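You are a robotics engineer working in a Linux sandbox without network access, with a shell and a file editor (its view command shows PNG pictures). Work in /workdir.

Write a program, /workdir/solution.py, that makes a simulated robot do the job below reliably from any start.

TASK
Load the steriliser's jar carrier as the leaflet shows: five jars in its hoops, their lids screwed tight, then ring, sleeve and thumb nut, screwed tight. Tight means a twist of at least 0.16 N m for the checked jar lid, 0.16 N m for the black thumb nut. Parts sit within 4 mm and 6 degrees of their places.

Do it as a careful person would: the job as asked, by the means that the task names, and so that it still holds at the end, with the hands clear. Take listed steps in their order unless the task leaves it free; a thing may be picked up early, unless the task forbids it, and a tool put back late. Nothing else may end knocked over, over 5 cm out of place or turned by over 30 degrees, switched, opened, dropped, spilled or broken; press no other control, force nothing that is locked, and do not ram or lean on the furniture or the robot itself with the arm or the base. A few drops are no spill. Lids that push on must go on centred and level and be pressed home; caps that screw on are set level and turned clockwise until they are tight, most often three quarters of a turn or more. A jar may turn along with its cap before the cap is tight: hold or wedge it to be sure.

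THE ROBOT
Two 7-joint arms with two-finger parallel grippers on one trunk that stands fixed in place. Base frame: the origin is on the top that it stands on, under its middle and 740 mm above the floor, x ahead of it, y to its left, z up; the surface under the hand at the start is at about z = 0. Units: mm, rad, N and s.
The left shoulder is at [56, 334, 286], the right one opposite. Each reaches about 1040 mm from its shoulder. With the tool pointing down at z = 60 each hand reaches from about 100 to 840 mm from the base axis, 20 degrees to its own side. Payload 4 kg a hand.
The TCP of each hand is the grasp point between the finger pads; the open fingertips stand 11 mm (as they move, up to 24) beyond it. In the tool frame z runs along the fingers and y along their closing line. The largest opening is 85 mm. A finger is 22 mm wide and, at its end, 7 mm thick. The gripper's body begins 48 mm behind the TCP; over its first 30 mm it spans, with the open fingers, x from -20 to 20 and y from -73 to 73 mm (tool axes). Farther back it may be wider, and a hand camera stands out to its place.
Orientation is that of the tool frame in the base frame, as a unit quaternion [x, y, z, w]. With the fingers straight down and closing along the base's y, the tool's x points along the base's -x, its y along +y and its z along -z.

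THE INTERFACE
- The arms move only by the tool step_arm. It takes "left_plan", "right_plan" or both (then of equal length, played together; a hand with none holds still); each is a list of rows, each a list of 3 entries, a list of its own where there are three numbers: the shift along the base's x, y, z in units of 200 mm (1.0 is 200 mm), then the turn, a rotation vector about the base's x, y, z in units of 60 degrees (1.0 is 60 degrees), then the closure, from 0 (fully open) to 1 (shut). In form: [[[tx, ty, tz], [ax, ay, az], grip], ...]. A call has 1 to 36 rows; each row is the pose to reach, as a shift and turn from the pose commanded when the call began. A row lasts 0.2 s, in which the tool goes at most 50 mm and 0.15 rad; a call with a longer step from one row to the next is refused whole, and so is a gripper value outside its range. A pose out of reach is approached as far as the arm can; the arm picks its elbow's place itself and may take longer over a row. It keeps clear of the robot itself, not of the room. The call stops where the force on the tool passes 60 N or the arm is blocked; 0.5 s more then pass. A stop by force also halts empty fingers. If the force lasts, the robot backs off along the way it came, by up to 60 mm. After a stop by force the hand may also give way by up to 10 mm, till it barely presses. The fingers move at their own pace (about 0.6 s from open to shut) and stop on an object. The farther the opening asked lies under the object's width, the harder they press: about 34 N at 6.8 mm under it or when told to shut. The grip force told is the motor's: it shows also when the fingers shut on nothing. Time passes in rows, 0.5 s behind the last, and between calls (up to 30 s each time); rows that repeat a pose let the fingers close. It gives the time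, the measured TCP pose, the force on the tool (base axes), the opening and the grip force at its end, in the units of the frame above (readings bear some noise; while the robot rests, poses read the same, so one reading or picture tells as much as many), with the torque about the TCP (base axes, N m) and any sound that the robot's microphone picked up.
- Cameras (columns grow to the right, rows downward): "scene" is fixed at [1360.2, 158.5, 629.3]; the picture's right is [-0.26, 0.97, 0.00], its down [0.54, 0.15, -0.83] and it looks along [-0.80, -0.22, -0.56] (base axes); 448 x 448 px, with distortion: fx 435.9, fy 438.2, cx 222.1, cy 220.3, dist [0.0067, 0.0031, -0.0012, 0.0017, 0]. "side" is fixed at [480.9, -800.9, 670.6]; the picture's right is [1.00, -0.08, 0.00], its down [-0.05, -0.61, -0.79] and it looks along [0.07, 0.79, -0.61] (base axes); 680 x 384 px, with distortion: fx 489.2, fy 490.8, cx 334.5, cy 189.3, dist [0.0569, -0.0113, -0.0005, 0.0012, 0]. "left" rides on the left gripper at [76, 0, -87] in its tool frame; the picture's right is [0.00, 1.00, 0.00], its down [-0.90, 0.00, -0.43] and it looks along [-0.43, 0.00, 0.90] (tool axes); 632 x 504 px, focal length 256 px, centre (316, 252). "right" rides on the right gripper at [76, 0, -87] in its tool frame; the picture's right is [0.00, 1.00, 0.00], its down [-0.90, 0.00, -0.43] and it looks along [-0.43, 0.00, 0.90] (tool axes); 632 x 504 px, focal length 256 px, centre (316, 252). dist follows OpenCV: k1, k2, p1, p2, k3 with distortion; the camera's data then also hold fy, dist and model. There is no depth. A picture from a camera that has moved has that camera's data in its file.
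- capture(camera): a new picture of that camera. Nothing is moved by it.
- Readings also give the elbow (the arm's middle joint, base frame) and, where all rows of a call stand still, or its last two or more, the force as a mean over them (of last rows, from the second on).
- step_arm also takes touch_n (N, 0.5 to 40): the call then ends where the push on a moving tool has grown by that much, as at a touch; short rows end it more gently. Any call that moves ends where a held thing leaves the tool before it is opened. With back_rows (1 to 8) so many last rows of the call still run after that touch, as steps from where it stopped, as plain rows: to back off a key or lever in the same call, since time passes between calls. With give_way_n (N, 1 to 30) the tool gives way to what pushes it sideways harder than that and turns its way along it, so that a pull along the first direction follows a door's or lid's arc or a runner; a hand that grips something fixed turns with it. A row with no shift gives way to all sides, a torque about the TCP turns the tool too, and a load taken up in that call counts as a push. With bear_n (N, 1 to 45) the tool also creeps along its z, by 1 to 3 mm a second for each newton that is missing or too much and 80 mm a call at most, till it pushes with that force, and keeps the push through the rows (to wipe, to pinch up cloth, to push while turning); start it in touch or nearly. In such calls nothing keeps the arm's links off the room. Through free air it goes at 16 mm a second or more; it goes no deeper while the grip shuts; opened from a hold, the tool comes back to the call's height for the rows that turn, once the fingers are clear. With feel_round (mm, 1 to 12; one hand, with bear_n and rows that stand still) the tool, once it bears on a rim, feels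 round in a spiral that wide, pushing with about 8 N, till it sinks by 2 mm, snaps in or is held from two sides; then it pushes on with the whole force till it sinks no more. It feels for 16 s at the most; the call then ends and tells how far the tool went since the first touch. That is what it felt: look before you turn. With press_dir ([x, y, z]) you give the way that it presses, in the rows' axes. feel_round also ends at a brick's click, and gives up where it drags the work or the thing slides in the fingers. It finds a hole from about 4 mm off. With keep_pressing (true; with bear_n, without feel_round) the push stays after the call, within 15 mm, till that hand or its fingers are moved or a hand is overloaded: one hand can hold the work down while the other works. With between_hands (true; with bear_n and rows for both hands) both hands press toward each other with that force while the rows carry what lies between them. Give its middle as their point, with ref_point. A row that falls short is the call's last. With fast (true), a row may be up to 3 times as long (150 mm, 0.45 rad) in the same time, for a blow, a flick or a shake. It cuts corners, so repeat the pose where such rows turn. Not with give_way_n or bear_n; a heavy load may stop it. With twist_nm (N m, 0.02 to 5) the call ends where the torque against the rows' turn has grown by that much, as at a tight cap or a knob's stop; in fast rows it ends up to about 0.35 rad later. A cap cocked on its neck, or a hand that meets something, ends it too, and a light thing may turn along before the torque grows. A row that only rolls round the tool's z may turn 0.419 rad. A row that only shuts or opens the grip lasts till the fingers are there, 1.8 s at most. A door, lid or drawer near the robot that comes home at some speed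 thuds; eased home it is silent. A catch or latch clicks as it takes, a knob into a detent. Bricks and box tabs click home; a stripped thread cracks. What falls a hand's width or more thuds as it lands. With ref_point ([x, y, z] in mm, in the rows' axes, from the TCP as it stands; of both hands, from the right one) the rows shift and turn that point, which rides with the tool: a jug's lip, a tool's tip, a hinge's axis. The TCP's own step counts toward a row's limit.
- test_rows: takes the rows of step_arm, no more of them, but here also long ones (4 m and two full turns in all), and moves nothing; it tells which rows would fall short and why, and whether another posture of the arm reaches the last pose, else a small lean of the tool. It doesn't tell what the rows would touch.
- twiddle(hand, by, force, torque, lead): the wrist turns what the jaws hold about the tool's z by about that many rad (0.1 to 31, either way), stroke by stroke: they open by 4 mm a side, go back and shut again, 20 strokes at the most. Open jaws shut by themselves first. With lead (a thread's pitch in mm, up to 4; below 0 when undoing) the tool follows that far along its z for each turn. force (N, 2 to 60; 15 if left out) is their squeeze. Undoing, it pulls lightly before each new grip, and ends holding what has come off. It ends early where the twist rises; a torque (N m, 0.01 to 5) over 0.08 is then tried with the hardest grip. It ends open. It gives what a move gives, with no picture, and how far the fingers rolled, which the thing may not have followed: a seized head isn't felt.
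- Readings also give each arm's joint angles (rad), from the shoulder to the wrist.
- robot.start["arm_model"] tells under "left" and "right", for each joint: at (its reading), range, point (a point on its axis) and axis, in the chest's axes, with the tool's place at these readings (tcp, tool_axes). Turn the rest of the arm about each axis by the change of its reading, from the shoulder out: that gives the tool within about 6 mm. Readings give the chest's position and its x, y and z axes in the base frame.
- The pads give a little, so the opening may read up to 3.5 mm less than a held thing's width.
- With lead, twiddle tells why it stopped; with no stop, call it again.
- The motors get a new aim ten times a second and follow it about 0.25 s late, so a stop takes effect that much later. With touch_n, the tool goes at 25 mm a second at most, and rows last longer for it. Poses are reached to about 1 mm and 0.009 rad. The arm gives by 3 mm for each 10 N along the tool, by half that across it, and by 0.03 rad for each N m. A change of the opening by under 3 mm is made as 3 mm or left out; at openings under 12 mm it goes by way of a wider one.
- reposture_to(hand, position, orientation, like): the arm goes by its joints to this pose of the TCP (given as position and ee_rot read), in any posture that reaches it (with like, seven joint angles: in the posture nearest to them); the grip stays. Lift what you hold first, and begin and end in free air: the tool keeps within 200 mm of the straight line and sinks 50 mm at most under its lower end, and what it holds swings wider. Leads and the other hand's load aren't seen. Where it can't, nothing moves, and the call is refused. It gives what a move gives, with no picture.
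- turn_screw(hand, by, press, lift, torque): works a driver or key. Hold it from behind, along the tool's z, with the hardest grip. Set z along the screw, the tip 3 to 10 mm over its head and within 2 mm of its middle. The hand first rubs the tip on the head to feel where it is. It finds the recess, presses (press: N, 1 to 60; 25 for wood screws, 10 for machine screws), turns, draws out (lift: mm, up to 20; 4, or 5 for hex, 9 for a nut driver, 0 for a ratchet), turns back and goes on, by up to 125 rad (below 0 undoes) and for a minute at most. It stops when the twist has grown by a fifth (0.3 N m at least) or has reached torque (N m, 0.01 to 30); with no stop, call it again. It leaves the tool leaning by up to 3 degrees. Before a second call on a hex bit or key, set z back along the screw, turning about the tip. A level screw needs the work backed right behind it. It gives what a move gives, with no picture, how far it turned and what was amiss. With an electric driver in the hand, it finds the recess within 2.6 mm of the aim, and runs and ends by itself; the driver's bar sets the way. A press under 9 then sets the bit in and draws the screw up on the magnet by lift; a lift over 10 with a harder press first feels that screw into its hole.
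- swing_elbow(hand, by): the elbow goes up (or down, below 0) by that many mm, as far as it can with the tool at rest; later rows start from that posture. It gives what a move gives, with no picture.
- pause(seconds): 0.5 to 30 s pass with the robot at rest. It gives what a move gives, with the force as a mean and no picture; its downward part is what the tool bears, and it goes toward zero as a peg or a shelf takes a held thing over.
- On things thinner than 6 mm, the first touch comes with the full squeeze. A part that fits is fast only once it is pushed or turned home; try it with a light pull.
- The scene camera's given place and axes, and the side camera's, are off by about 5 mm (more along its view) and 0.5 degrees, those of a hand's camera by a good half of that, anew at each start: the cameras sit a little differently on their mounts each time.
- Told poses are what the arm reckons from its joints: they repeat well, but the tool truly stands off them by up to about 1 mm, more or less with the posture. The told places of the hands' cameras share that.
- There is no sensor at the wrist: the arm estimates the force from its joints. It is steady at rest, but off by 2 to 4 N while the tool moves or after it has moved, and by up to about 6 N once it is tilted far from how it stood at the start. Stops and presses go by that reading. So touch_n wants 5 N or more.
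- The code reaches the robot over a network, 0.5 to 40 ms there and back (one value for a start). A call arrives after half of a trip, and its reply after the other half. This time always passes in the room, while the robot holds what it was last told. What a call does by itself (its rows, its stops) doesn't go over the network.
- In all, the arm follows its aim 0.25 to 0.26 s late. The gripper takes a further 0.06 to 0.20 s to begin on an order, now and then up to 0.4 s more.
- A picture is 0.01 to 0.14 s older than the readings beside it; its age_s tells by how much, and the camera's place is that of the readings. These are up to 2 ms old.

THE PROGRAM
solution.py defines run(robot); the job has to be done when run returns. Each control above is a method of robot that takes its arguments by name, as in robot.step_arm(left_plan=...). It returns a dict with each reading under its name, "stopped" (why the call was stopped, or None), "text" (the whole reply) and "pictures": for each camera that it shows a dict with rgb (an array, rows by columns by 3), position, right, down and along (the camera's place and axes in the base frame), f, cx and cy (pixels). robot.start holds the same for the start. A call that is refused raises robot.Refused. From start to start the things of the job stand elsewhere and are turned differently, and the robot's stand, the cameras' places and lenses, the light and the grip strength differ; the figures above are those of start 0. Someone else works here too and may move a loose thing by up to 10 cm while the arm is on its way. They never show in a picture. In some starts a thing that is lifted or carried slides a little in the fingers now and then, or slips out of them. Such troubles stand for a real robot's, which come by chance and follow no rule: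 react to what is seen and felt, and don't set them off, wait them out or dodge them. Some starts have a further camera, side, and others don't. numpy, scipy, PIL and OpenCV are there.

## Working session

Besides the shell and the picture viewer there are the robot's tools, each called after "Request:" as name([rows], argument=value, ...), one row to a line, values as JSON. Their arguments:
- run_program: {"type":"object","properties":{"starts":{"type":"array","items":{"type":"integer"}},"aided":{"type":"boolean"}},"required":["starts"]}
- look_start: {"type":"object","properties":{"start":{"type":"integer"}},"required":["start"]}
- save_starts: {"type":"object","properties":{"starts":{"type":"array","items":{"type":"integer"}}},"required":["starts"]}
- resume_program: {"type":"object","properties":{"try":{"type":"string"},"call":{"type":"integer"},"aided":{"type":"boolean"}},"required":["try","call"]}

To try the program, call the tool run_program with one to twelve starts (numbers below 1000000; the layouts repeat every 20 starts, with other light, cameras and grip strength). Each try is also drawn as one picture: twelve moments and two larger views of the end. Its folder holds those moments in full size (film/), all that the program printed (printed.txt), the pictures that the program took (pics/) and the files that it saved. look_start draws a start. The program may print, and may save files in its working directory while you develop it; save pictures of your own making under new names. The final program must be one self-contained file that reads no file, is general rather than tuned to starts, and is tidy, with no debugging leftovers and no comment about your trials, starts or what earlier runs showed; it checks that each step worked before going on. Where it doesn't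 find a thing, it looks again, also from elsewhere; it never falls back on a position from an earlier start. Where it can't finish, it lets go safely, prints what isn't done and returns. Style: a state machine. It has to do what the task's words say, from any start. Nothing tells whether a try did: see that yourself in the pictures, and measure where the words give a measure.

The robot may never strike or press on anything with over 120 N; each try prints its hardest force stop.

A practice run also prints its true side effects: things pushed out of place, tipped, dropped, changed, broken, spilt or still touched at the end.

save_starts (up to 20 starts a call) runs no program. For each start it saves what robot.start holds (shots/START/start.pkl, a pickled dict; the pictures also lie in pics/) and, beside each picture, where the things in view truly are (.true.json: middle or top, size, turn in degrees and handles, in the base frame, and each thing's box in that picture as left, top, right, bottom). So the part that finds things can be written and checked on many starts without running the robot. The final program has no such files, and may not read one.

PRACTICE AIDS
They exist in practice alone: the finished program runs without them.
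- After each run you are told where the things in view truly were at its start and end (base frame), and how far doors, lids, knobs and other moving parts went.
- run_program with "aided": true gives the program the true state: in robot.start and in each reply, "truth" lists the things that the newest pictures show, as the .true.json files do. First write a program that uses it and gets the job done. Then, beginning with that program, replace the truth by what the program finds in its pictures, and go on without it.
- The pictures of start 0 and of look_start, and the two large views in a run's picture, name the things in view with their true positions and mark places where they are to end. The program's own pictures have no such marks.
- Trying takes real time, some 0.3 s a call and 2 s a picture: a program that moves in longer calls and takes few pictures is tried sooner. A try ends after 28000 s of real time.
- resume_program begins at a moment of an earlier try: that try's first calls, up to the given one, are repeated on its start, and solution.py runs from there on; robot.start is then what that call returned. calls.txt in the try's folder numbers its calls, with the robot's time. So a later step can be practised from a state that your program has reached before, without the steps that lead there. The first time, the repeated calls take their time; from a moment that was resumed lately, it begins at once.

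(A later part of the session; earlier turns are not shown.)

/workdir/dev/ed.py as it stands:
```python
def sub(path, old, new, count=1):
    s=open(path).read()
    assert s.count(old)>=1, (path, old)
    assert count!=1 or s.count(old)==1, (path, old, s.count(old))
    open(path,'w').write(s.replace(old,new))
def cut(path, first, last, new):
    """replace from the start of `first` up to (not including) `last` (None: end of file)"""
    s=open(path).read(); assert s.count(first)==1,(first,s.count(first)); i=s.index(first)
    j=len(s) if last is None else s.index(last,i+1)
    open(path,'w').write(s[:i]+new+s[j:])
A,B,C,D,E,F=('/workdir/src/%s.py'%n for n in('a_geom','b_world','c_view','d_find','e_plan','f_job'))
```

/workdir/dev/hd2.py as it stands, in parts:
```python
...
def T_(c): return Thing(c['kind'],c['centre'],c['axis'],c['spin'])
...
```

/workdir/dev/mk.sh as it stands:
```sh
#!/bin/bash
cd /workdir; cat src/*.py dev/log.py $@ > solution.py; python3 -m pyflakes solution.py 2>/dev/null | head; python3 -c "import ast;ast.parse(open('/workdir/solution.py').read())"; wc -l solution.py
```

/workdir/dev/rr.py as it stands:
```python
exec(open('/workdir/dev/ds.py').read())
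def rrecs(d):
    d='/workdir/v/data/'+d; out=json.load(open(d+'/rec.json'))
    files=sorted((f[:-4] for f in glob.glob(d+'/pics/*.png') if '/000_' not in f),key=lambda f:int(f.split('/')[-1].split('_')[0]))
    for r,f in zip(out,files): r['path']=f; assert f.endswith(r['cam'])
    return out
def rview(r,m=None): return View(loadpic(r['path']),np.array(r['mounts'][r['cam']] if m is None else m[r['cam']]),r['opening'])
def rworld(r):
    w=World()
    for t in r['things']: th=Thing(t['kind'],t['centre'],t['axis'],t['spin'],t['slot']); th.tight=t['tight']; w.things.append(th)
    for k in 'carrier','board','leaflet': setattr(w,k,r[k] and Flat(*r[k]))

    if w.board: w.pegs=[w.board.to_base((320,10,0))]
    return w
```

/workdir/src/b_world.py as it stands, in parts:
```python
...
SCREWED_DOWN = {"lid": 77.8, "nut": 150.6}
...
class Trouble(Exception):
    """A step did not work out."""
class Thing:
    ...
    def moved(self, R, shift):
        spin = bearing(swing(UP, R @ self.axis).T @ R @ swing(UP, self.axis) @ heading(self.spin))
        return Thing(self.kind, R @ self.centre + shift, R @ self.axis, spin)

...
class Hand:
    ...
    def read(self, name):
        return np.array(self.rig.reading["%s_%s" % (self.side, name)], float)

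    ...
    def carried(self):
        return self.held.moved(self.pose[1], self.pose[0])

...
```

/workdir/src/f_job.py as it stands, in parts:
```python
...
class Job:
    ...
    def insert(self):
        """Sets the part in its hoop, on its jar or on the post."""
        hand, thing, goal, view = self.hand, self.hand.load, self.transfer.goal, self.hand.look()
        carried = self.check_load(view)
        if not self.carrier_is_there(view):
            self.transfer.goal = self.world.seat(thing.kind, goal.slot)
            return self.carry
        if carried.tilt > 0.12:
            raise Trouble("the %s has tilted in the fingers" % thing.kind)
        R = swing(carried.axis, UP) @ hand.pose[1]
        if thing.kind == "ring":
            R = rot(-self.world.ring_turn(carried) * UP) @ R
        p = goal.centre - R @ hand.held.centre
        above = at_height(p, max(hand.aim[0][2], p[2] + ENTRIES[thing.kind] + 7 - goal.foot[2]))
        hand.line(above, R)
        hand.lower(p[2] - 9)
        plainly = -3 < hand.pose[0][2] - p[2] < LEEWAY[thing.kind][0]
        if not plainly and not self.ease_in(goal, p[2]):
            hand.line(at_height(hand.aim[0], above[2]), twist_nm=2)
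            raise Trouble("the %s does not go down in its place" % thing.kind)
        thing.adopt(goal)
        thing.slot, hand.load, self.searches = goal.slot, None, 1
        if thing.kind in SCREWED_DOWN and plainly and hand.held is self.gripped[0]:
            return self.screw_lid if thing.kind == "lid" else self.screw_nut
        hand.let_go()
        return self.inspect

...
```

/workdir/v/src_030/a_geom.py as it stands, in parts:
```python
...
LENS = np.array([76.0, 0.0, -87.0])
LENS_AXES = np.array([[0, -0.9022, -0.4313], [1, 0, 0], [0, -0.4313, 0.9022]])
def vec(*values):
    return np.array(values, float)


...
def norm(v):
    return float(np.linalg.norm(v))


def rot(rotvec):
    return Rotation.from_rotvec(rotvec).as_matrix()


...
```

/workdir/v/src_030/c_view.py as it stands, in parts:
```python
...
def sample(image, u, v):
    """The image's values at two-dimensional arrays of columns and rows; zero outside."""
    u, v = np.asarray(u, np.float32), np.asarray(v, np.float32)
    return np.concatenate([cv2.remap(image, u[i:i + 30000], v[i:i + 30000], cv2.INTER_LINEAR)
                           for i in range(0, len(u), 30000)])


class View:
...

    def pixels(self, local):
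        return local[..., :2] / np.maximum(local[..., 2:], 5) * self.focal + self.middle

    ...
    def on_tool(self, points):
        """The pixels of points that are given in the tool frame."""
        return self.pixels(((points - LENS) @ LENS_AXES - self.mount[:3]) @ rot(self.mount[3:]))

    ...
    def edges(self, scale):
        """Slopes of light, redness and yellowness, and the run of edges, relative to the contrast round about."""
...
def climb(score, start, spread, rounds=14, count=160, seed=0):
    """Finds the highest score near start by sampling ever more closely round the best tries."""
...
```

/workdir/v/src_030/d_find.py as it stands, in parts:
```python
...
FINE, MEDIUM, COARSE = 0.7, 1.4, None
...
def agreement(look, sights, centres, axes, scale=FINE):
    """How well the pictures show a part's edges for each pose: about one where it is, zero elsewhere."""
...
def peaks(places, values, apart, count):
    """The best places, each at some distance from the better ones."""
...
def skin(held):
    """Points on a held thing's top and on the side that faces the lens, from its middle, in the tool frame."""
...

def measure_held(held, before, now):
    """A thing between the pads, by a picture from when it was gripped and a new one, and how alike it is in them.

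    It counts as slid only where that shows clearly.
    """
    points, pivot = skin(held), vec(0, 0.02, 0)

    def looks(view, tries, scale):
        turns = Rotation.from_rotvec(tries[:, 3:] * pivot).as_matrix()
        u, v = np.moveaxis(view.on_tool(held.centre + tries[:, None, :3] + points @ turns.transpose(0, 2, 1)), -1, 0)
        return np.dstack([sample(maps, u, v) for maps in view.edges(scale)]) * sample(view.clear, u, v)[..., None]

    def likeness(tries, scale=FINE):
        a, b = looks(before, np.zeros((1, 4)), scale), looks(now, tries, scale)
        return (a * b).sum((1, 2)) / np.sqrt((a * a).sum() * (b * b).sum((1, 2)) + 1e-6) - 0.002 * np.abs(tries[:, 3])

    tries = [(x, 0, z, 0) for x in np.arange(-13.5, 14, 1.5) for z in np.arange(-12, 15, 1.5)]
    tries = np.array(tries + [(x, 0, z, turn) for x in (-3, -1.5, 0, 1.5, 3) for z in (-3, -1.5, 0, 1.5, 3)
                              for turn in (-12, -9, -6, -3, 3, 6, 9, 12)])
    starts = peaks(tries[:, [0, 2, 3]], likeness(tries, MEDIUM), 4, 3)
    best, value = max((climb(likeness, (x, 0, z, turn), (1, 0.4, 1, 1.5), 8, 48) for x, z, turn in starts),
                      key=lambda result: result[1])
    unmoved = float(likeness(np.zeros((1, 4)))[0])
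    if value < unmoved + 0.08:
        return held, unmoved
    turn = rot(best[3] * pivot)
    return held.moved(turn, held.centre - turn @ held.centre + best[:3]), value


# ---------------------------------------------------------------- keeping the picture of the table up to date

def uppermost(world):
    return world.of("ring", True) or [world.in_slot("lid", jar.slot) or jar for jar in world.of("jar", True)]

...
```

```bash
cd /workdir; cat > /tmp/e.py <<'E'
exec(open('/workdir/dev/ed.py').read())
cut(D,'''def measure_held(held, before, now):''','''

# ---------------------------------------------------------------- keeping''','''def measure_held(held, before, now):
    """A thing between the pads, and how surely it is seen, by its outline and by a picture from when it was gripped.

    It counts as slid only where that shows clearly.
    """
    points, pivot, (p, R) = skin(held), vec(0, 0.02, 0), now.tool_pose()

    def looks(view, tries, scale):
        turns = Rotation.from_rotvec(tries[:, 3:] * pivot).as_matrix()
        u, v = np.moveaxis(view.on_tool(held.centre + tries[:, None, :3] + points @ turns.transpose(0, 2, 1)), -1, 0)
        return np.dstack([sample(maps, u, v) for maps in view.edges(scale)]) * sample(view.clear, u, v)[..., None]

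    def score(tries, scale=FINE):
        a, b = looks(before, np.zeros((1, 4)), scale), looks(now, tries, scale)
        likeness = (a * b).sum((1, 2)) / np.sqrt((a * a).sum() * (b * b).sum((1, 2)) + 1e-6)
        axes = Rotation.from_rotvec(tries[:, 3:] * pivot).apply(held.axis)
        outline = agreement(held.kind, [(now, now.clear)], p + (held.centre + tries[:, :3]) @ R.T, axes @ R.T, scale)
        return likeness + WO * outline - WP * np.abs(tries[:, 3])

    tries = [(x, 0, z, 0) for x in np.arange(-21, 22, 1.5) for z in np.arange(-12, 15, 1.5)]
    tries = np.array(tries + [(x, 0, z, turn) for x in (-3, -1.5, 0, 1.5, 3) for z in (-3, -1.5, 0, 1.5, 3)
                              for turn in (-12, -9, -6, -3, 3, 6, 9, 12)])
    starts = peaks(tries[:, [0, 2, 3]], score(tries, MEDIUM), 4, 3)
    best, value = max((climb(score, (x, 0, z, turn), (1, 0.4, 1, 1.5), 8, 48) for x, z, turn in starts),
                      key=lambda result: result[1])
    unmoved = float(score(np.zeros((1, 4)))[0])
    DBG[:]=best,value,unmoved
    if value < unmoved + 0.08:
        return held, unmoved
    turn = rot(best[3] * pivot)
    return held.moved(turn, held.centre - turn @ held.centre + best[:3]), value
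DBG=[];WO=0.4;WP=0.004
''')
sub(C,'''    def pixels(self, local):''','''    def tool_pose(self):
        R = self.told[1] @ LENS_AXES.T
        return self.told[0] - R @ LENS, R

    def pixels(self, local):''')
E
python3 /tmp/e.py; dev/mk.sh; cat > dev/hd4.py <<'E'
exec(open('/workdir/dev/hd2.py').read().split("if __name__")[0])
C_=pickle.load(open('/workdir/v/held.pkl','rb')); WO=float(sys.argv[1]); WP=float(sys.argv[2]); res=[]
for d,i,ref,r,e,t in C_:
    held=T_(ref['held']); measure_held(held,rview(ref),rview(r)); res.append((d,i,held.kind,e,t,*DBG))
pickle.dump(res,open('/tmp/hd_%s_%s.pkl'%(WO,WP),'wb'))
E
cat > dev/hd5.py <<'E'
import pickle,sys,numpy as np
np.set_printoptions(precision=1,suppress=True,linewidth=200)
for f in sys.argv[1:]:
    res=pickle.load(open(f,'rb')); print(f)
    st={}
    for d,i,k,e,t,b,v,u in res:
        slid=np.linalg.norm(e[[0,2]])>2.2 or t>3
        if slid: print('  ',d,i,k,'true',e,t,'meas',b[:3],'%.0f'%(b[3]*1.146),'v%.2f u%.2f'%(v,u))
        else: st.setdefault(k,[]).append((v-u,np.linalg.norm(b[:3]),u))
    for k,x in st.items():
        x=np.array(x); x=x[np.argsort(-x[:,0])]; print('  ',k,len(x),'gain',x[:6,0]*100,'shift',x[:6,1],'min u %.2f'%x[:,2].min())
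E
export OMP_NUM_THREADS=1 OPENBLAS_NUM_THREADS=1; (python3 dev/hd4.py 0.4 0.004 & python3 dev/hd4.py 1.0 0.004; wait); python3 dev/hd5.py /tmp/hd_0.4_0.004.pkl /tmp/hd_1.0_0.004.pkl
```

```text
2429 solution.py
/tmp/hd_0.4_0.004.pkl
   29_80 23 jar true [ 0.5 -0.9  6.2] 1 meas [ 0.2 -0.1  6.5] 1 v0.60 u-0.01
   29_84 69 lid true [ 0.3  0.1 -0. ] 7 meas [-2.7  0.4  3.4] 5 v0.68 u0.33
   30_102 23 jar true [0.4 0.5 3. ] 0 meas [ 0.  -0.2  3.3] 0 v0.68 u0.24
   30_102 35 jar true [18.5 -0.4  6.6] 1 meas [18.  -0.   7.3] 1 v0.70 u0.00
   30_102 90 lid true [-0.4  0.3  4.2] 0 meas [-1.5 -0.2  4.9] -1 v0.76 u0.36
   30_107 114 lid true [-0.3 -0.4  3.2] 0 meas [-1.6  0.   2.9] -0 v0.68 u0.54
   30_110 35 jar true [-5.3 -0.6  6.7] 0 meas [-7.  -0.2  6.8] -0 v0.68 u0.00
   30_111 37 jar true [-0.5 -0.8  6.5] 0 meas [-0.1  0.1  6.9] 0 v0.79 u0.12
   jar 115 gain [14.7 12.7 12.6 11.4 11.  10.5] shift [0.9 1.2 1.  0.7 0.7 1.1] min u 0.43
   lid 107 gain [21.1 20.3 19.  17.6 17.4 16.5] shift [4.1 2.9 1.3 2.5 3.6 4. ] min u 0.49
   ring 20 gain [23.2  9.8  8.8  8.7  7.6  7.1] shift [1.2 0.7 0.5 0.4 0.6 0.6] min u 0.55
   sleeve 21 gain [23.2 21.  18.4 17.4 15.6 15.4] shift [1.9 1.5 5.4 2.3 1.7 1.8] min u 0.51
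   nut 20 gain [22.4 20.8 20.7 20.  19.4 18.5] shift [4.7 2.5 4.4 3.5 7.2 7.8] min u 0.24
/tmp/hd_1.0_0.004.pkl
   29_80 23 jar true [ 0.5 -0.9  6.2] 1 meas [ 0.1 -0.   6.8] 1 v0.97 u-0.04
   29_84 69 lid true [ 0.3  0.1 -0. ] 7 meas [-1.6  0.1  0.5] 6 v1.02 u0.43
   30_102 23 jar true [0.4 0.5 3. ] 0 meas [-0.1 -0.3  3.8] -0 v1.03 u0.19
   30_102 35 jar true [18.5 -0.4  6.6] 1 meas [18.  -0.1  7.2] 1 v1.26 u-0.01
   30_102 90 lid true [-0.4  0.3  4.2] 0 meas [-1.5  0.1  4.3] -0 v1.28 u0.71
   30_107 114 lid true [-0.3 -0.4  3.2] 0 meas [-2.2  0.1  3.6] -2 v1.24 u0.98
   30_110 35 jar true [-5.3 -0.6  6.7] 0 meas [-7.  -0.2  6.8] -0 v1.08 u-0.03
   30_111 37 jar true [-0.5 -0.8  6.5] 0 meas [-0.5  0.1  7.2] -0 v1.30 u0.14
   jar 115 gain [43.8 39.9 37.1 37.  35.9 35.8] shift [1.2 1.  0.8 1.5 1.  1.2] min u 0.58
   lid 107 gain [68.3 63.9 61.9 59.7 58.7 58.4] shift [0.9 3.1 1.2 3.7 2.1 1.4] min u 0.43
   ring 20 gain [46.3 37.5 33.4 33.  29.4 25.7] shift [1.4 0.7 1.4 1.  0.6 0.9] min u 0.67
   sleeve 21 gain [81.6 65.9 64.2 59.4 54.8 52.4] shift [1.8 2.2 1.5 3.9 1.7 2.8] min u 0.54
   nut 20 gain [62.  60.6 58.1 57.3 53.3 51.2] shift [5.9 5.6 3.4 5.4 6.8 4.6] min u 0.28
```

```bash
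cd /workdir; cat > /tmp/e.py <<'E'
exec(open('/workdir/dev/ed.py').read())
sub(D,'''    """A thing between the pads, and how surely it is seen, by its outline and by a picture from when it was gripped.

    It counts as slid only where that shows clearly.
''','''    """A thing between the pads, by a picture from when it was gripped and a new one, and how surely it is seen.

    It counts as slid only where that shows clearly. Glass changes with what is behind it, so its outline counts too.
''')
sub(D,'''        axes = Rotation.from_rotvec(tries[:, 3:] * pivot).apply(held.axis)
        outline = agreement(held.kind, [(now, now.clear)], p + (held.centre + tries[:, :3]) @ R.T, axes @ R.T, scale)
        return likeness + WO * outline - WP * np.abs(tries[:, 3])
''','''        if held.kind == "jar":
            centres, axes = held.centre + tries[:, :3], Rotation.from_rotvec(tries[:, 3:] * pivot).apply(held.axis)
            likeness += 0.4 * agreement("jar", [(now, now.clear)], p + centres @ R.T, axes @ R.T, scale)
        return likeness - 0.003 * np.abs(tries[:, 3])
''')
sub(D,'DBG=[];WO=0.4;WP=0.004\n','DBG=[]\n')
sub(F,'''        if carried.tilt > 0.12:
            raise Trouble("the %s has tilted in the fingers" % thing.kind)
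''','''        if carried.tilt > 0.12 or thing.kind in SCREWED_DOWN and hand.held is not self.gripped[0]:
            raise Trouble("the %s has shifted in the fingers" % thing.kind)
''')
sub(F,'if thing.kind in SCREWED_DOWN and plainly and hand.held is self.gripped[0]:','if thing.kind in SCREWED_DOWN and plainly:')
E
python3 /tmp/e.py; dev/mk.sh; python3 dev/hd4.py 0 0;  python3 dev/hd5.py /tmp/hd_0.0_0.0.pkl
```

```text
2430 solution.py
/tmp/hd_0.0_0.0.pkl
   29_80 23 jar true [ 0.5 -0.9  6.2] 1 meas [ 0.2 -0.1  6.5] 1 v0.60 u-0.01
   29_84 69 lid true [ 0.3  0.1 -0. ] 7 meas [-0.3  0.1  0.7] 7 v0.59 u0.26
   30_102 23 jar true [0.4 0.5 3. ] 0 meas [ 0.1 -0.2  3.3] -0 v0.68 u0.24
   30_102 35 jar true [18.5 -0.4  6.6] 1 meas [18.  -0.   7.3] 1 v0.70 u0.00
   30_102 90 lid true [-0.4  0.3  4.2] 0 meas [-1.1 -0.2  5.2] -2 v0.61 u0.13
   30_107 114 lid true [-0.3 -0.4  3.2] 0 meas [ 1.3 -0.3  0.2] 3 v0.41 u0.25
   30_110 35 jar true [-5.3 -0.6  6.7] 0 meas [-7.  -0.2  6.7] -0 v0.68 u0.00
   30_111 37 jar true [-0.5 -0.8  6.5] 0 meas [-0.1  0.1  6.9] 0 v0.79 u0.12
   jar 115 gain [14.8 12.8 12.7 11.4 11.  10.5] shift [0.9 1.2 1.  0.7 0.7 1.1] min u 0.43
   lid 107 gain [4.9 3.6 2.9 2.7 2.6 2.4] shift [1.9 2.4 1.6 1.6 0.8 2.5] min u 0.37
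   ring 20 gain [12.9  2.2  1.7  1.4  1.4  1.3] shift [0.8 0.3 0.4 0.4 0.2 0.3] min u 0.43
   sleeve 21 gain [7.2 5.4 4.8 2.8 2.2 2. ] shift [1.9 4.  3.8 3.9 1.5 1.9] min u 0.41
   nut 20 gain [4.5 3.8 3.6 3.1 2.8 2.5] shift [ 5.4 20.1  7.2  4.8  6.8 20.5] min u 0.17
```

```bash
cd /workdir; ls; wc -l src/*.py; grep -n "DBG\|\.value" src/*.py; cat dev/mk.sh; ls runs | tail -20
```

```text
dev
pics
runs
shots
solution.py
src
start0
v
   162 src/a_geom.py
   583 src/b_world.py
   202 src/c_view.py
   545 src/d_find.py
   357 src/e_plan.py
   506 src/f_job.py
  2355 total
src/d_find.py:364:            thing.value=margin
src/d_find.py:421:    DBG[:]=best,value,unmoved
src/d_find.py:426:DBG=[]
src/f_job.py:188:        if len(world.things) < sum(COUNTS.values()) and self.searches < 2:
#!/bin/bash
cd /workdir; cat src/*.py dev/log.py $@ > solution.py; python3 -m pyflakes solution.py 2>/dev/null | head; python3 -c "import ast;ast.parse(open('/workdir/solution.py').read())"; wc -l solution.py
029_start86
029_start87
029_start88
029_start89
029_start90
029_start91
030_start100
030_start101
030_start102
030_start103
030_start104
030_start105
030_start106
030_start107
030_start108
030_start109
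030_start110
030_start111
031_start110
032_start110
```

```bash
cd /workdir; cat src/a_geom.py src/c_view.py
```

```text
import itertools
import math

import cv2
import numpy as np
from scipy import ndimage, sparse
from scipy.optimize import least_squares
from scipy.sparse.csgraph import dijkstra
from scipy.spatial.transform import Rotation

# ---------------------------------------------------------------- geometry

UP = np.array([0.0, 0.0, 1.0])
FINGERS_DOWN = np.diag([-1.0, 1.0, -1.0])
LENS = np.array([76.0, 0.0, -87.0])
LENS_AXES = np.array([[0, -0.9022, -0.4313], [1, 0, 0], [0, -0.4313, 0.9022]])


def vec(*values):
    return np.array(values, float)


def unit(v):
    return np.asarray(v, float) / max(np.linalg.norm(v), 1e-12)


def norm(v):
    return float(np.linalg.norm(v))


def rot(rotvec):
    return Rotation.from_rotvec(rotvec).as_matrix()


def rotvec(matrix):
    return Rotation.from_matrix(matrix).as_rotvec()


def heading(angle):
    return vec(math.cos(angle), math.sin(angle), 0)


def bearing(v):
    return math.atan2(v[1], v[0])


def wrap(angle):
    return (angle + np.pi) % (2 * np.pi) - np.pi


def at_height(p, z):
    return vec(p[0], p[1], z)


def gap(a, b):
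    """Distance between two places as seen from above."""
    return math.hypot(a[0] - b[0], a[1] - b[1])


def angle_between(a, b):
    return math.acos(float(np.clip(unit(a) @ unit(b), -1, 1)))


def swing(a, b):
    """The smallest rotation that takes direction a to direction b."""
    axis = np.cross(a, b)
    if norm(axis) < 1e-9:
        return np.eye(3) if np.dot(a, b) > 0 else rot(np.pi * across(a)[0])
    return rot(unit(axis) * angle_between(a, b))


def across(axis):
    """Two unit vectors at right angles to an axis and to each other."""
    u = unit(np.cross(axis, UP if abs(unit(axis)[2]) < 0.9 else vec(0, -1, 0)))
    return u, np.cross(unit(axis), u)


def tool(yaw, pitch=0.0):
    """Fingers down with the camera looking along yaw; pitch lifts the fingertips that way."""
    return rot(yaw * UP) @ rot(vec(0, -pitch, 0)) @ FINGERS_DOWN


def skew(v):
    return np.array([[0, -v[2], v[1]], [v[2], 0, -v[0]], [-v[1], v[0], 0]], float)


class Chain:
    """Kinematics of one seven-joint arm, for many postures at once."""

    def __init__(self, model, chest):
        self.low, self.high = np.array(model["range"]).T
        self.axes = np.array([unit(a) for a in model["axis"]])
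        self.points = np.array(model["point"]) + chest
        self.tcp = np.array(model["tcp"]) + chest
        self.frame = Rotation.from_matrix(np.array(model["tool_axes"]).T).as_matrix()
        p, R, points, axes = self.forward(-np.array(model["at"]))
        self.tcp, self.frame, self.points, self.axes = p[0], R[0], points[0], axes[0]
        self.shoulder = at_height(self.points[0], self.points[1][2])
        self.upper, self.fore = np.diff(self.points[[1, 3, 5], 2])
        self.hand = self.tcp[2] - self.points[5][2]
        self.signs = np.sign(self.axes.sum(1))

    def forward(self, q):
        """Tool place and axes, and a point and direction on each joint's axis."""
        q = np.atleast_2d(q)
        R, t = np.tile(np.eye(3), (len(q), 1, 1)), np.zeros((len(q), 3))
        points, axes = np.empty((len(q), 7, 3)), np.empty((len(q), 7, 3))
        sin, cos = np.sin(q)[:, :, None, None], np.cos(q)[:, :, None, None]
        for i in range(7):
            points[:, i], axes[:, i] = R @ self.points[i] + t, R @ self.axes[i]
            K = skew(self.axes[i])
            R = R @ (np.eye(3) + sin[:, i] * K + (1 - cos[:, i]) * (K @ K))
            t = points[:, i] - R @ self.points[i]
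        return R @ self.tcp + t, R @ self.frame, points, axes

    def refine(self, q, p, R, rounds=8):
        """The postures nearest to q that reach the pose, and which of them truly do."""
        q = np.atleast_2d(q).copy()
        for i in range(rounds + 1):
            tcp, frame, points, axes = self.forward(q)
            turn = Rotation.from_matrix(R @ frame.transpose(0, 2, 1)).as_rotvec()
            miss = np.hstack([(p - tcp) / 300, turn])
            good = np.abs(miss).max(1) < 2e-4
            if good.all() or i == rounds:
                break
            J = np.concatenate([np.cross(axes, tcp[:, None] - points) / 300, axes], axis=2)
            step = (J @ np.linalg.solve(J.transpose(0, 2, 1) @ J + 1e-5 * np.eye(6), miss[..., None]))[..., 0]
            q += step * np.minimum(1, 0.5 / np.maximum(np.abs(step).max(1, keepdims=True), 1e-9))
        return q, good

    def slack(self, q):
        """How far the nearest joint is from its end."""
        return np.minimum(q - self.low, self.high - q).min(-1)

    def postures(self, p, R, swivels=np.radians(np.arange(-90, 91, 15))):
        """Postures that reach the pose, with the elbow swung to several places."""
        reach = p - self.hand * R[:, 2] - self.shoulder
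        d = norm(reach)
        if not 235 < d < self.upper + self.fore - 4:
            return np.empty((0, 7))
        line = reach / d
        high = unit(UP - line[2] * line)
        along = (d * d + self.upper ** 2 - self.fore ** 2) / (2 * d)
        out = math.sqrt(self.upper ** 2 - along ** 2)
        upper = (along * line + out * (np.cos(swivels)[:, None] * high
                                       + np.sin(swivels)[:, None] * np.cross(line, high))) / self.upper
        fore = (reach - self.upper * upper) / self.fore
        hinge = np.cross(upper, fore)
        hinge /= np.linalg.norm(hinge, axis=1, keepdims=True)
        first = euler_zyz(np.stack([np.cross(hinge, upper), hinge, upper], axis=2))
        last = euler_zyz(np.stack([np.cross(hinge, fore), hinge, fore], axis=1) @ R @ self.frame.T)
        bend = np.arccos(np.clip((upper * fore).sum(1), -1, 1))
        q = np.column_stack([first, bend, last])
        leaning_back = q * vec(1, -1, 1, 1, 1, 1, 1) + vec(np.pi, 0, np.pi, 0, 0, 0, 0)
        q = np.where((np.abs(q[:, 2]) > 2.4)[:, None], leaning_back, q)
        q, good = self.refine(wrap(q * self.signs), p, R)
        return q[good & (self.slack(q) > 0.04)]


def euler_zyz(R):
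    return np.column_stack([np.arctan2(R[:, 1, 2], R[:, 0, 2]), np.arccos(np.clip(R[:, 2, 2], -1, 1)),
                            np.arctan2(R[:, 2, 1], -R[:, 2, 0])])


# ---------------------------------------------------------------- pictures

def blur(image, sigma):
    return cv2.GaussianBlur(image, (0, 0), sigma)


def sample(image, u, v):
    """The image's values at two-dimensional arrays of columns and rows; zero outside."""
    u, v = np.asarray(u, np.float32), np.asarray(v, np.float32)
    return np.concatenate([cv2.remap(image, u[i:i + 30000], v[i:i + 30000], cv2.INTER_LINEAR)
                           for i in range(0, len(u), 30000)])


class View:
    """A picture of a hand's camera; mount is that camera's offset from its told place."""

    def __init__(self, picture, mount, opening):
        self.rgb, self.mount, self.opening = np.asarray(picture["rgb"], np.float32), mount, opening
        self.told = np.array(picture["position"], float), Rotation.from_matrix(
            np.array([picture[axis] for axis in ("right", "down", "along")]).T).as_matrix()
        self.focal, self.middle = float(picture["f"]), (float(picture["cx"]) - 0.5, float(picture["cy"]) - 0.5)
        self.edge_maps = {}
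        self.clear = self.beside_fingers()

    def camera(self, mount=None):
        mount = self.mount if mount is None else mount
        return self.told[0] + self.told[1] @ mount[:3], self.told[1] @ rot(mount[3:])

    def tool_pose(self):
        R = self.told[1] @ LENS_AXES.T
        return self.told[0] - R @ LENS, R

    def pixels(self, local):
        return local[..., :2] / np.maximum(local[..., 2:], 5) * self.focal + self.middle

    def project(self, points, mount=None):
        place, axes = self.camera(mount)
        return self.pixels((points - place) @ axes)

    def shows(self, point):
        return sample(self.clear, *self.project(point)[:, None, None])[0, 0] > 0.5

    def on_tool(self, points):
        """The pixels of points that are given in the tool frame."""
        return self.pixels(((points - LENS) @ LENS_AXES - self.mount[:3]) @ rot(self.mount[3:]))

    def fill(self, image, pixels, value):
        cv2.fillConvexPoly(image, cv2.convexHull(np.clip(pixels, -4000, 4000).round().astype(np.int32)), value)

    def beside_fingers(self):
        """One where the picture shows something else than the gripper."""
        clear = np.ones(self.rgb.shape[:2], np.float32)
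        y, tip = self.opening / 2, fingertip(self.opening)
        pad = [(x, y + out, tip - back) for x in (-11.5, 11.5) for out, back in ((0, 0), (8, 0), (0, 40), (15, 38))]
        link = [(x, *yz) for x in (-20, 20) for yz in ((y + 2, tip - 40), (y + 16, tip - 38), (y + 34, tip - 52),
                                                       (4, -80), (72, -80))]
        for part in pad, link:
            for mirror in vec(1, 1, 1), vec(1, -1, 1):
                self.fill(clear, self.on_tool(part * mirror), 0)
        clear[int(0.84 * len(clear)):] = 0
        return cv2.erode(clear, np.ones((5, 5)), borderValue=0)

    def beside(self, things):
        """One where the picture shows neither the gripper nor one of these things."""
        seen, (lens, axes) = self.clear.copy(), self.camera()
        for thing in things:
            centre, axis, radius, half = thing.cylinders()[0]
            rims = np.vstack([circle(centre + end * half * axis, axis, radius + 1, 16) for end in (-1, 1)])
            if ((rims - lens) @ axes[:, 2]).min() > 20:
                self.fill(seen, self.project(rims), 0)
        return seen

    def edges(self, scale):
        """Slopes of light, redness and yellowness, and the run of edges, relative to the contrast round about."""
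        scale = scale or (1.4 if self.told[0][2] > 295 else 2.8)
        if scale not in self.edge_maps:
            red, green, blue = np.moveaxis(blur(self.rgb, scale), -1, 0)
            light = (red + green + blue) / 3
            slopes = [np.gradient(layer)[::-1] for layer in (light, (red - green) / (light + 25),
                                                             (green - blue) / (light + 25))]
            slopes[0] = [slope / (light + 25) for slope in slopes[0]]
            maps, faint = [], (0.012 / scale) ** 2
            for x, y in slopes:
                contrast = np.sqrt(blur(x * x + y * y, 2.5 * scale) + faint)
                maps += [x / contrast, y / contrast]
            x, y = np.moveaxis(slopes, 1, 0)
            contrast = blur((x * x + y * y).sum(0), 2.5 * scale) + 3 * faint
            maps += [(x * x - y * y).sum(0) / contrast / 2, (x * y).sum(0) / contrast]
            self.edge_maps[scale] = np.dstack(maps[:4]), np.dstack(maps[4:])
        return self.edge_maps[scale]

    def along_edges(self, points, tangents, scale, seen):
        """The four kinds of edge across short pieces of line (camera axes first), and their length in sight."""
        depth = np.maximum(points[2], 20)
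        x, y = points[0] / depth, points[1] / depth
        nx, ny = tangents[1] - y * tangents[2], x * tangents[2] - tangents[0]
        length = np.sqrt(nx * nx + ny * ny) + 1e-6
        nx, ny = nx / length, ny / length
        u, v = x * self.focal + self.middle[0], y * self.focal + self.middle[1]
        a, b = (sample(maps, u, v) for maps in self.edges(scale))
        found = (a[..., 0] * nx + a[..., 1] * ny, a[..., 2] * nx + a[..., 3] * ny, b[..., 0] * nx + b[..., 1] * ny,
                 b[..., 2] * (nx * nx - ny * ny) + b[..., 3] * 2 * nx * ny)
        return found, sample(seen, u, v) * length * self.focal / depth * (points[2] > 20)

    def from_above(self, centre, half, step, hiding):
        """Brightness and validity of the picture, laid out on a level square."""
        offsets = np.arange(-half, half + step / 2, step)
        places = centre + np.stack(np.meshgrid(offsets, offsets, [0.0]), -1)[:, :, 0]
        u, v = np.moveaxis(self.project(places), -1, 0)
        return sample(self.rgb, u, v).mean(-1), sample(self.beside(hiding), u, v)


def climb(score, start, spread, rounds=14, count=160, seed=0):
    """Finds the highest score near start by sampling ever more closely round the best tries."""
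    random, best, spread = np.random.default_rng(seed), np.array(start, float), np.array(spread, float)
    middle, shape = best, np.diag(spread)
    for _ in range(rounds):
        tries = np.vstack([best, middle, middle + random.normal(size=(count, len(best))) @ shape])
        values = score(tries)
        elite = tries[np.argsort(-values)[:count // 8]]
        best, middle = elite[0], elite.mean(0)
        covariance = 0.8 * np.cov(elite.T) + 0.2 * shape.T @ shape + np.diag((0.004 * spread) ** 2)
        shape = np.linalg.cholesky(covariance).T
    return best, float(values.max())


# ---------------------------------------------------------------- the carrier, known by the holes in its plate

HOLES = np.array([(22 + 13.5 * k) * heading((j + k % 2 / 2) * FIFTH / (2 + k)) + UP * PLATE_TOP
                  for k in range(6) for j in range(10 + 5 * k)])


def dark_spots(view, centre, half, step, hiding=()):
    """How much each place at the plate's level looks like one of its holes, and whether it is in sight."""
    grey, seen = view.from_above(at_height(centre, PLATE_TOP), half, step, hiding)
    grey = np.log(grey + 12)
    spots = blur(grey, 4.5 / step) - blur(grey, 1.6 / step)
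    seen = (blur(seen, 3 / step) > 0.9).astype(np.float32)
    return spots * seen / np.sqrt(blur(spots ** 2 * seen, 8 / step) + 0.03 ** 2), seen


def hole_places(tries):
    """The holes, as complex numbers, for tries of x, y and yaw."""
    return (tries[:, :1] + 1j * tries[:, 1:2]) + np.exp(1j * tries[:, 2:]) * (HOLES[:, 0] + 1j * HOLES[:, 1])


def match_holes(view, guess, reach, turn, hiding=()):
    """The carrier near a guess in one view, how surely it is there, and the pixels of the holes seen."""
    half = PLATE_RADIUS + reach + 15
    spots, seen = dark_spots(view, guess.centre, half, 1.0, hiding)

    def score(tries):
        at = hole_places(tries) + half * (1 + 1j)
        return sample(spots, at.real, at.imag).sum(1) / np.sqrt(sample(seen, at.real, at.imag).sum(1) + 10)

    shifts = np.arange(-reach, reach + 0.1, 2.0)
    tries = np.stack(np.meshgrid(shifts, shifts, guess.yaw + np.arange(-turn, turn, 0.03)), -1).reshape(-1, 3)
    best, sureness = climb(score, tries[score(tries).argmax()], (1, 1, 0.015), 7, 64)
    at = hole_places(best[None])[0] + half * (1 + 1j)
    window = (np.arange(-3, 4) + 1j * np.arange(-3, 4)[:, None]).ravel()
    window = window[np.abs(window) < 3.5]
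    for _ in range(4):
        weight = np.maximum(sample(spots, (at[:, None] + window).real, (at[:, None] + window).imag), 0) ** 2
        at = at + weight @ window / (weight.sum(1) + 1e-6)
    found = np.flatnonzero(weight.max(1) > 2.5)
    places = np.column_stack([at.real - half, at.imag - half, np.full(len(at), PLATE_TOP)]) + guess.centre
    return Flat(*(guess.centre[:2] + best[:2]), best[2]), sureness, (found, view.project(places[found]))


def carriers_in(view, centre, half):
    """The likeliest places of the carrier in a wide square."""
    offsets = np.hypot(*np.meshgrid(*[np.arange(-104, 105, 2.0)] * 2))
    rings = np.cos(2 * np.pi * (offsets - 22) / 13.5) * (np.abs(offsets - 55.75) < 40.5)
    fit = cv2.filter2D(dark_spots(view, centre, half, 2.0)[0], -1, rings, borderType=cv2.BORDER_CONSTANT)
    for _ in range(3):
        row, column = np.unravel_index(fit.argmax(), fit.shape)
        cv2.circle(fit, (int(column), int(row)), 4, 0, -1)
        yield match_holes(view, Flat(centre[0] + 2 * column - half, centre[1] + 2 * row - half, 0), 4, FIFTH / 2)[:2]


def calibrate(views, carrier):
    """Corrects the mount of one hand's camera by its views of the carrier; gives the carrier as it sees it."""
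    matches = [(view, *match_holes(view, carrier, 18, 0.05)) for view in views]
    matches = [(view, *holes) for view, _, sureness, holes in matches if sureness > 9]
    if len(matches) < 2:
        raise Trouble("the carrier's holes could not be made out")

    def misses(x):
        holes, slack = Flat(*x[6:9]).to_base(HOLES), x[9:].reshape(-1, 3)
        errors = [(view.project(holes[found] + off, x[:6]) - pixels).ravel()
                  for (view, found, pixels), off in zip(matches, slack)]
        errors = np.r_[np.concatenate(errors) / 0.4, slack.ravel() / 0.2]
        return np.r_[errors / (1 + errors ** 2 / 2) ** 0.25, x[:3] / vec(1.6, 1.6, 3.4), x[3:6] / 0.004]

    x = least_squares(misses, np.r_[views[0].mount, carrier.centre[:2], carrier.yaw, np.zeros(3 * len(matches))],
                      x_scale="jac", max_nfev=40).x
    views[0].mount[:] = x[:6]
    for view in views:
        view.clear = view.beside_fingers()
    return Flat(*x[6:9])
```

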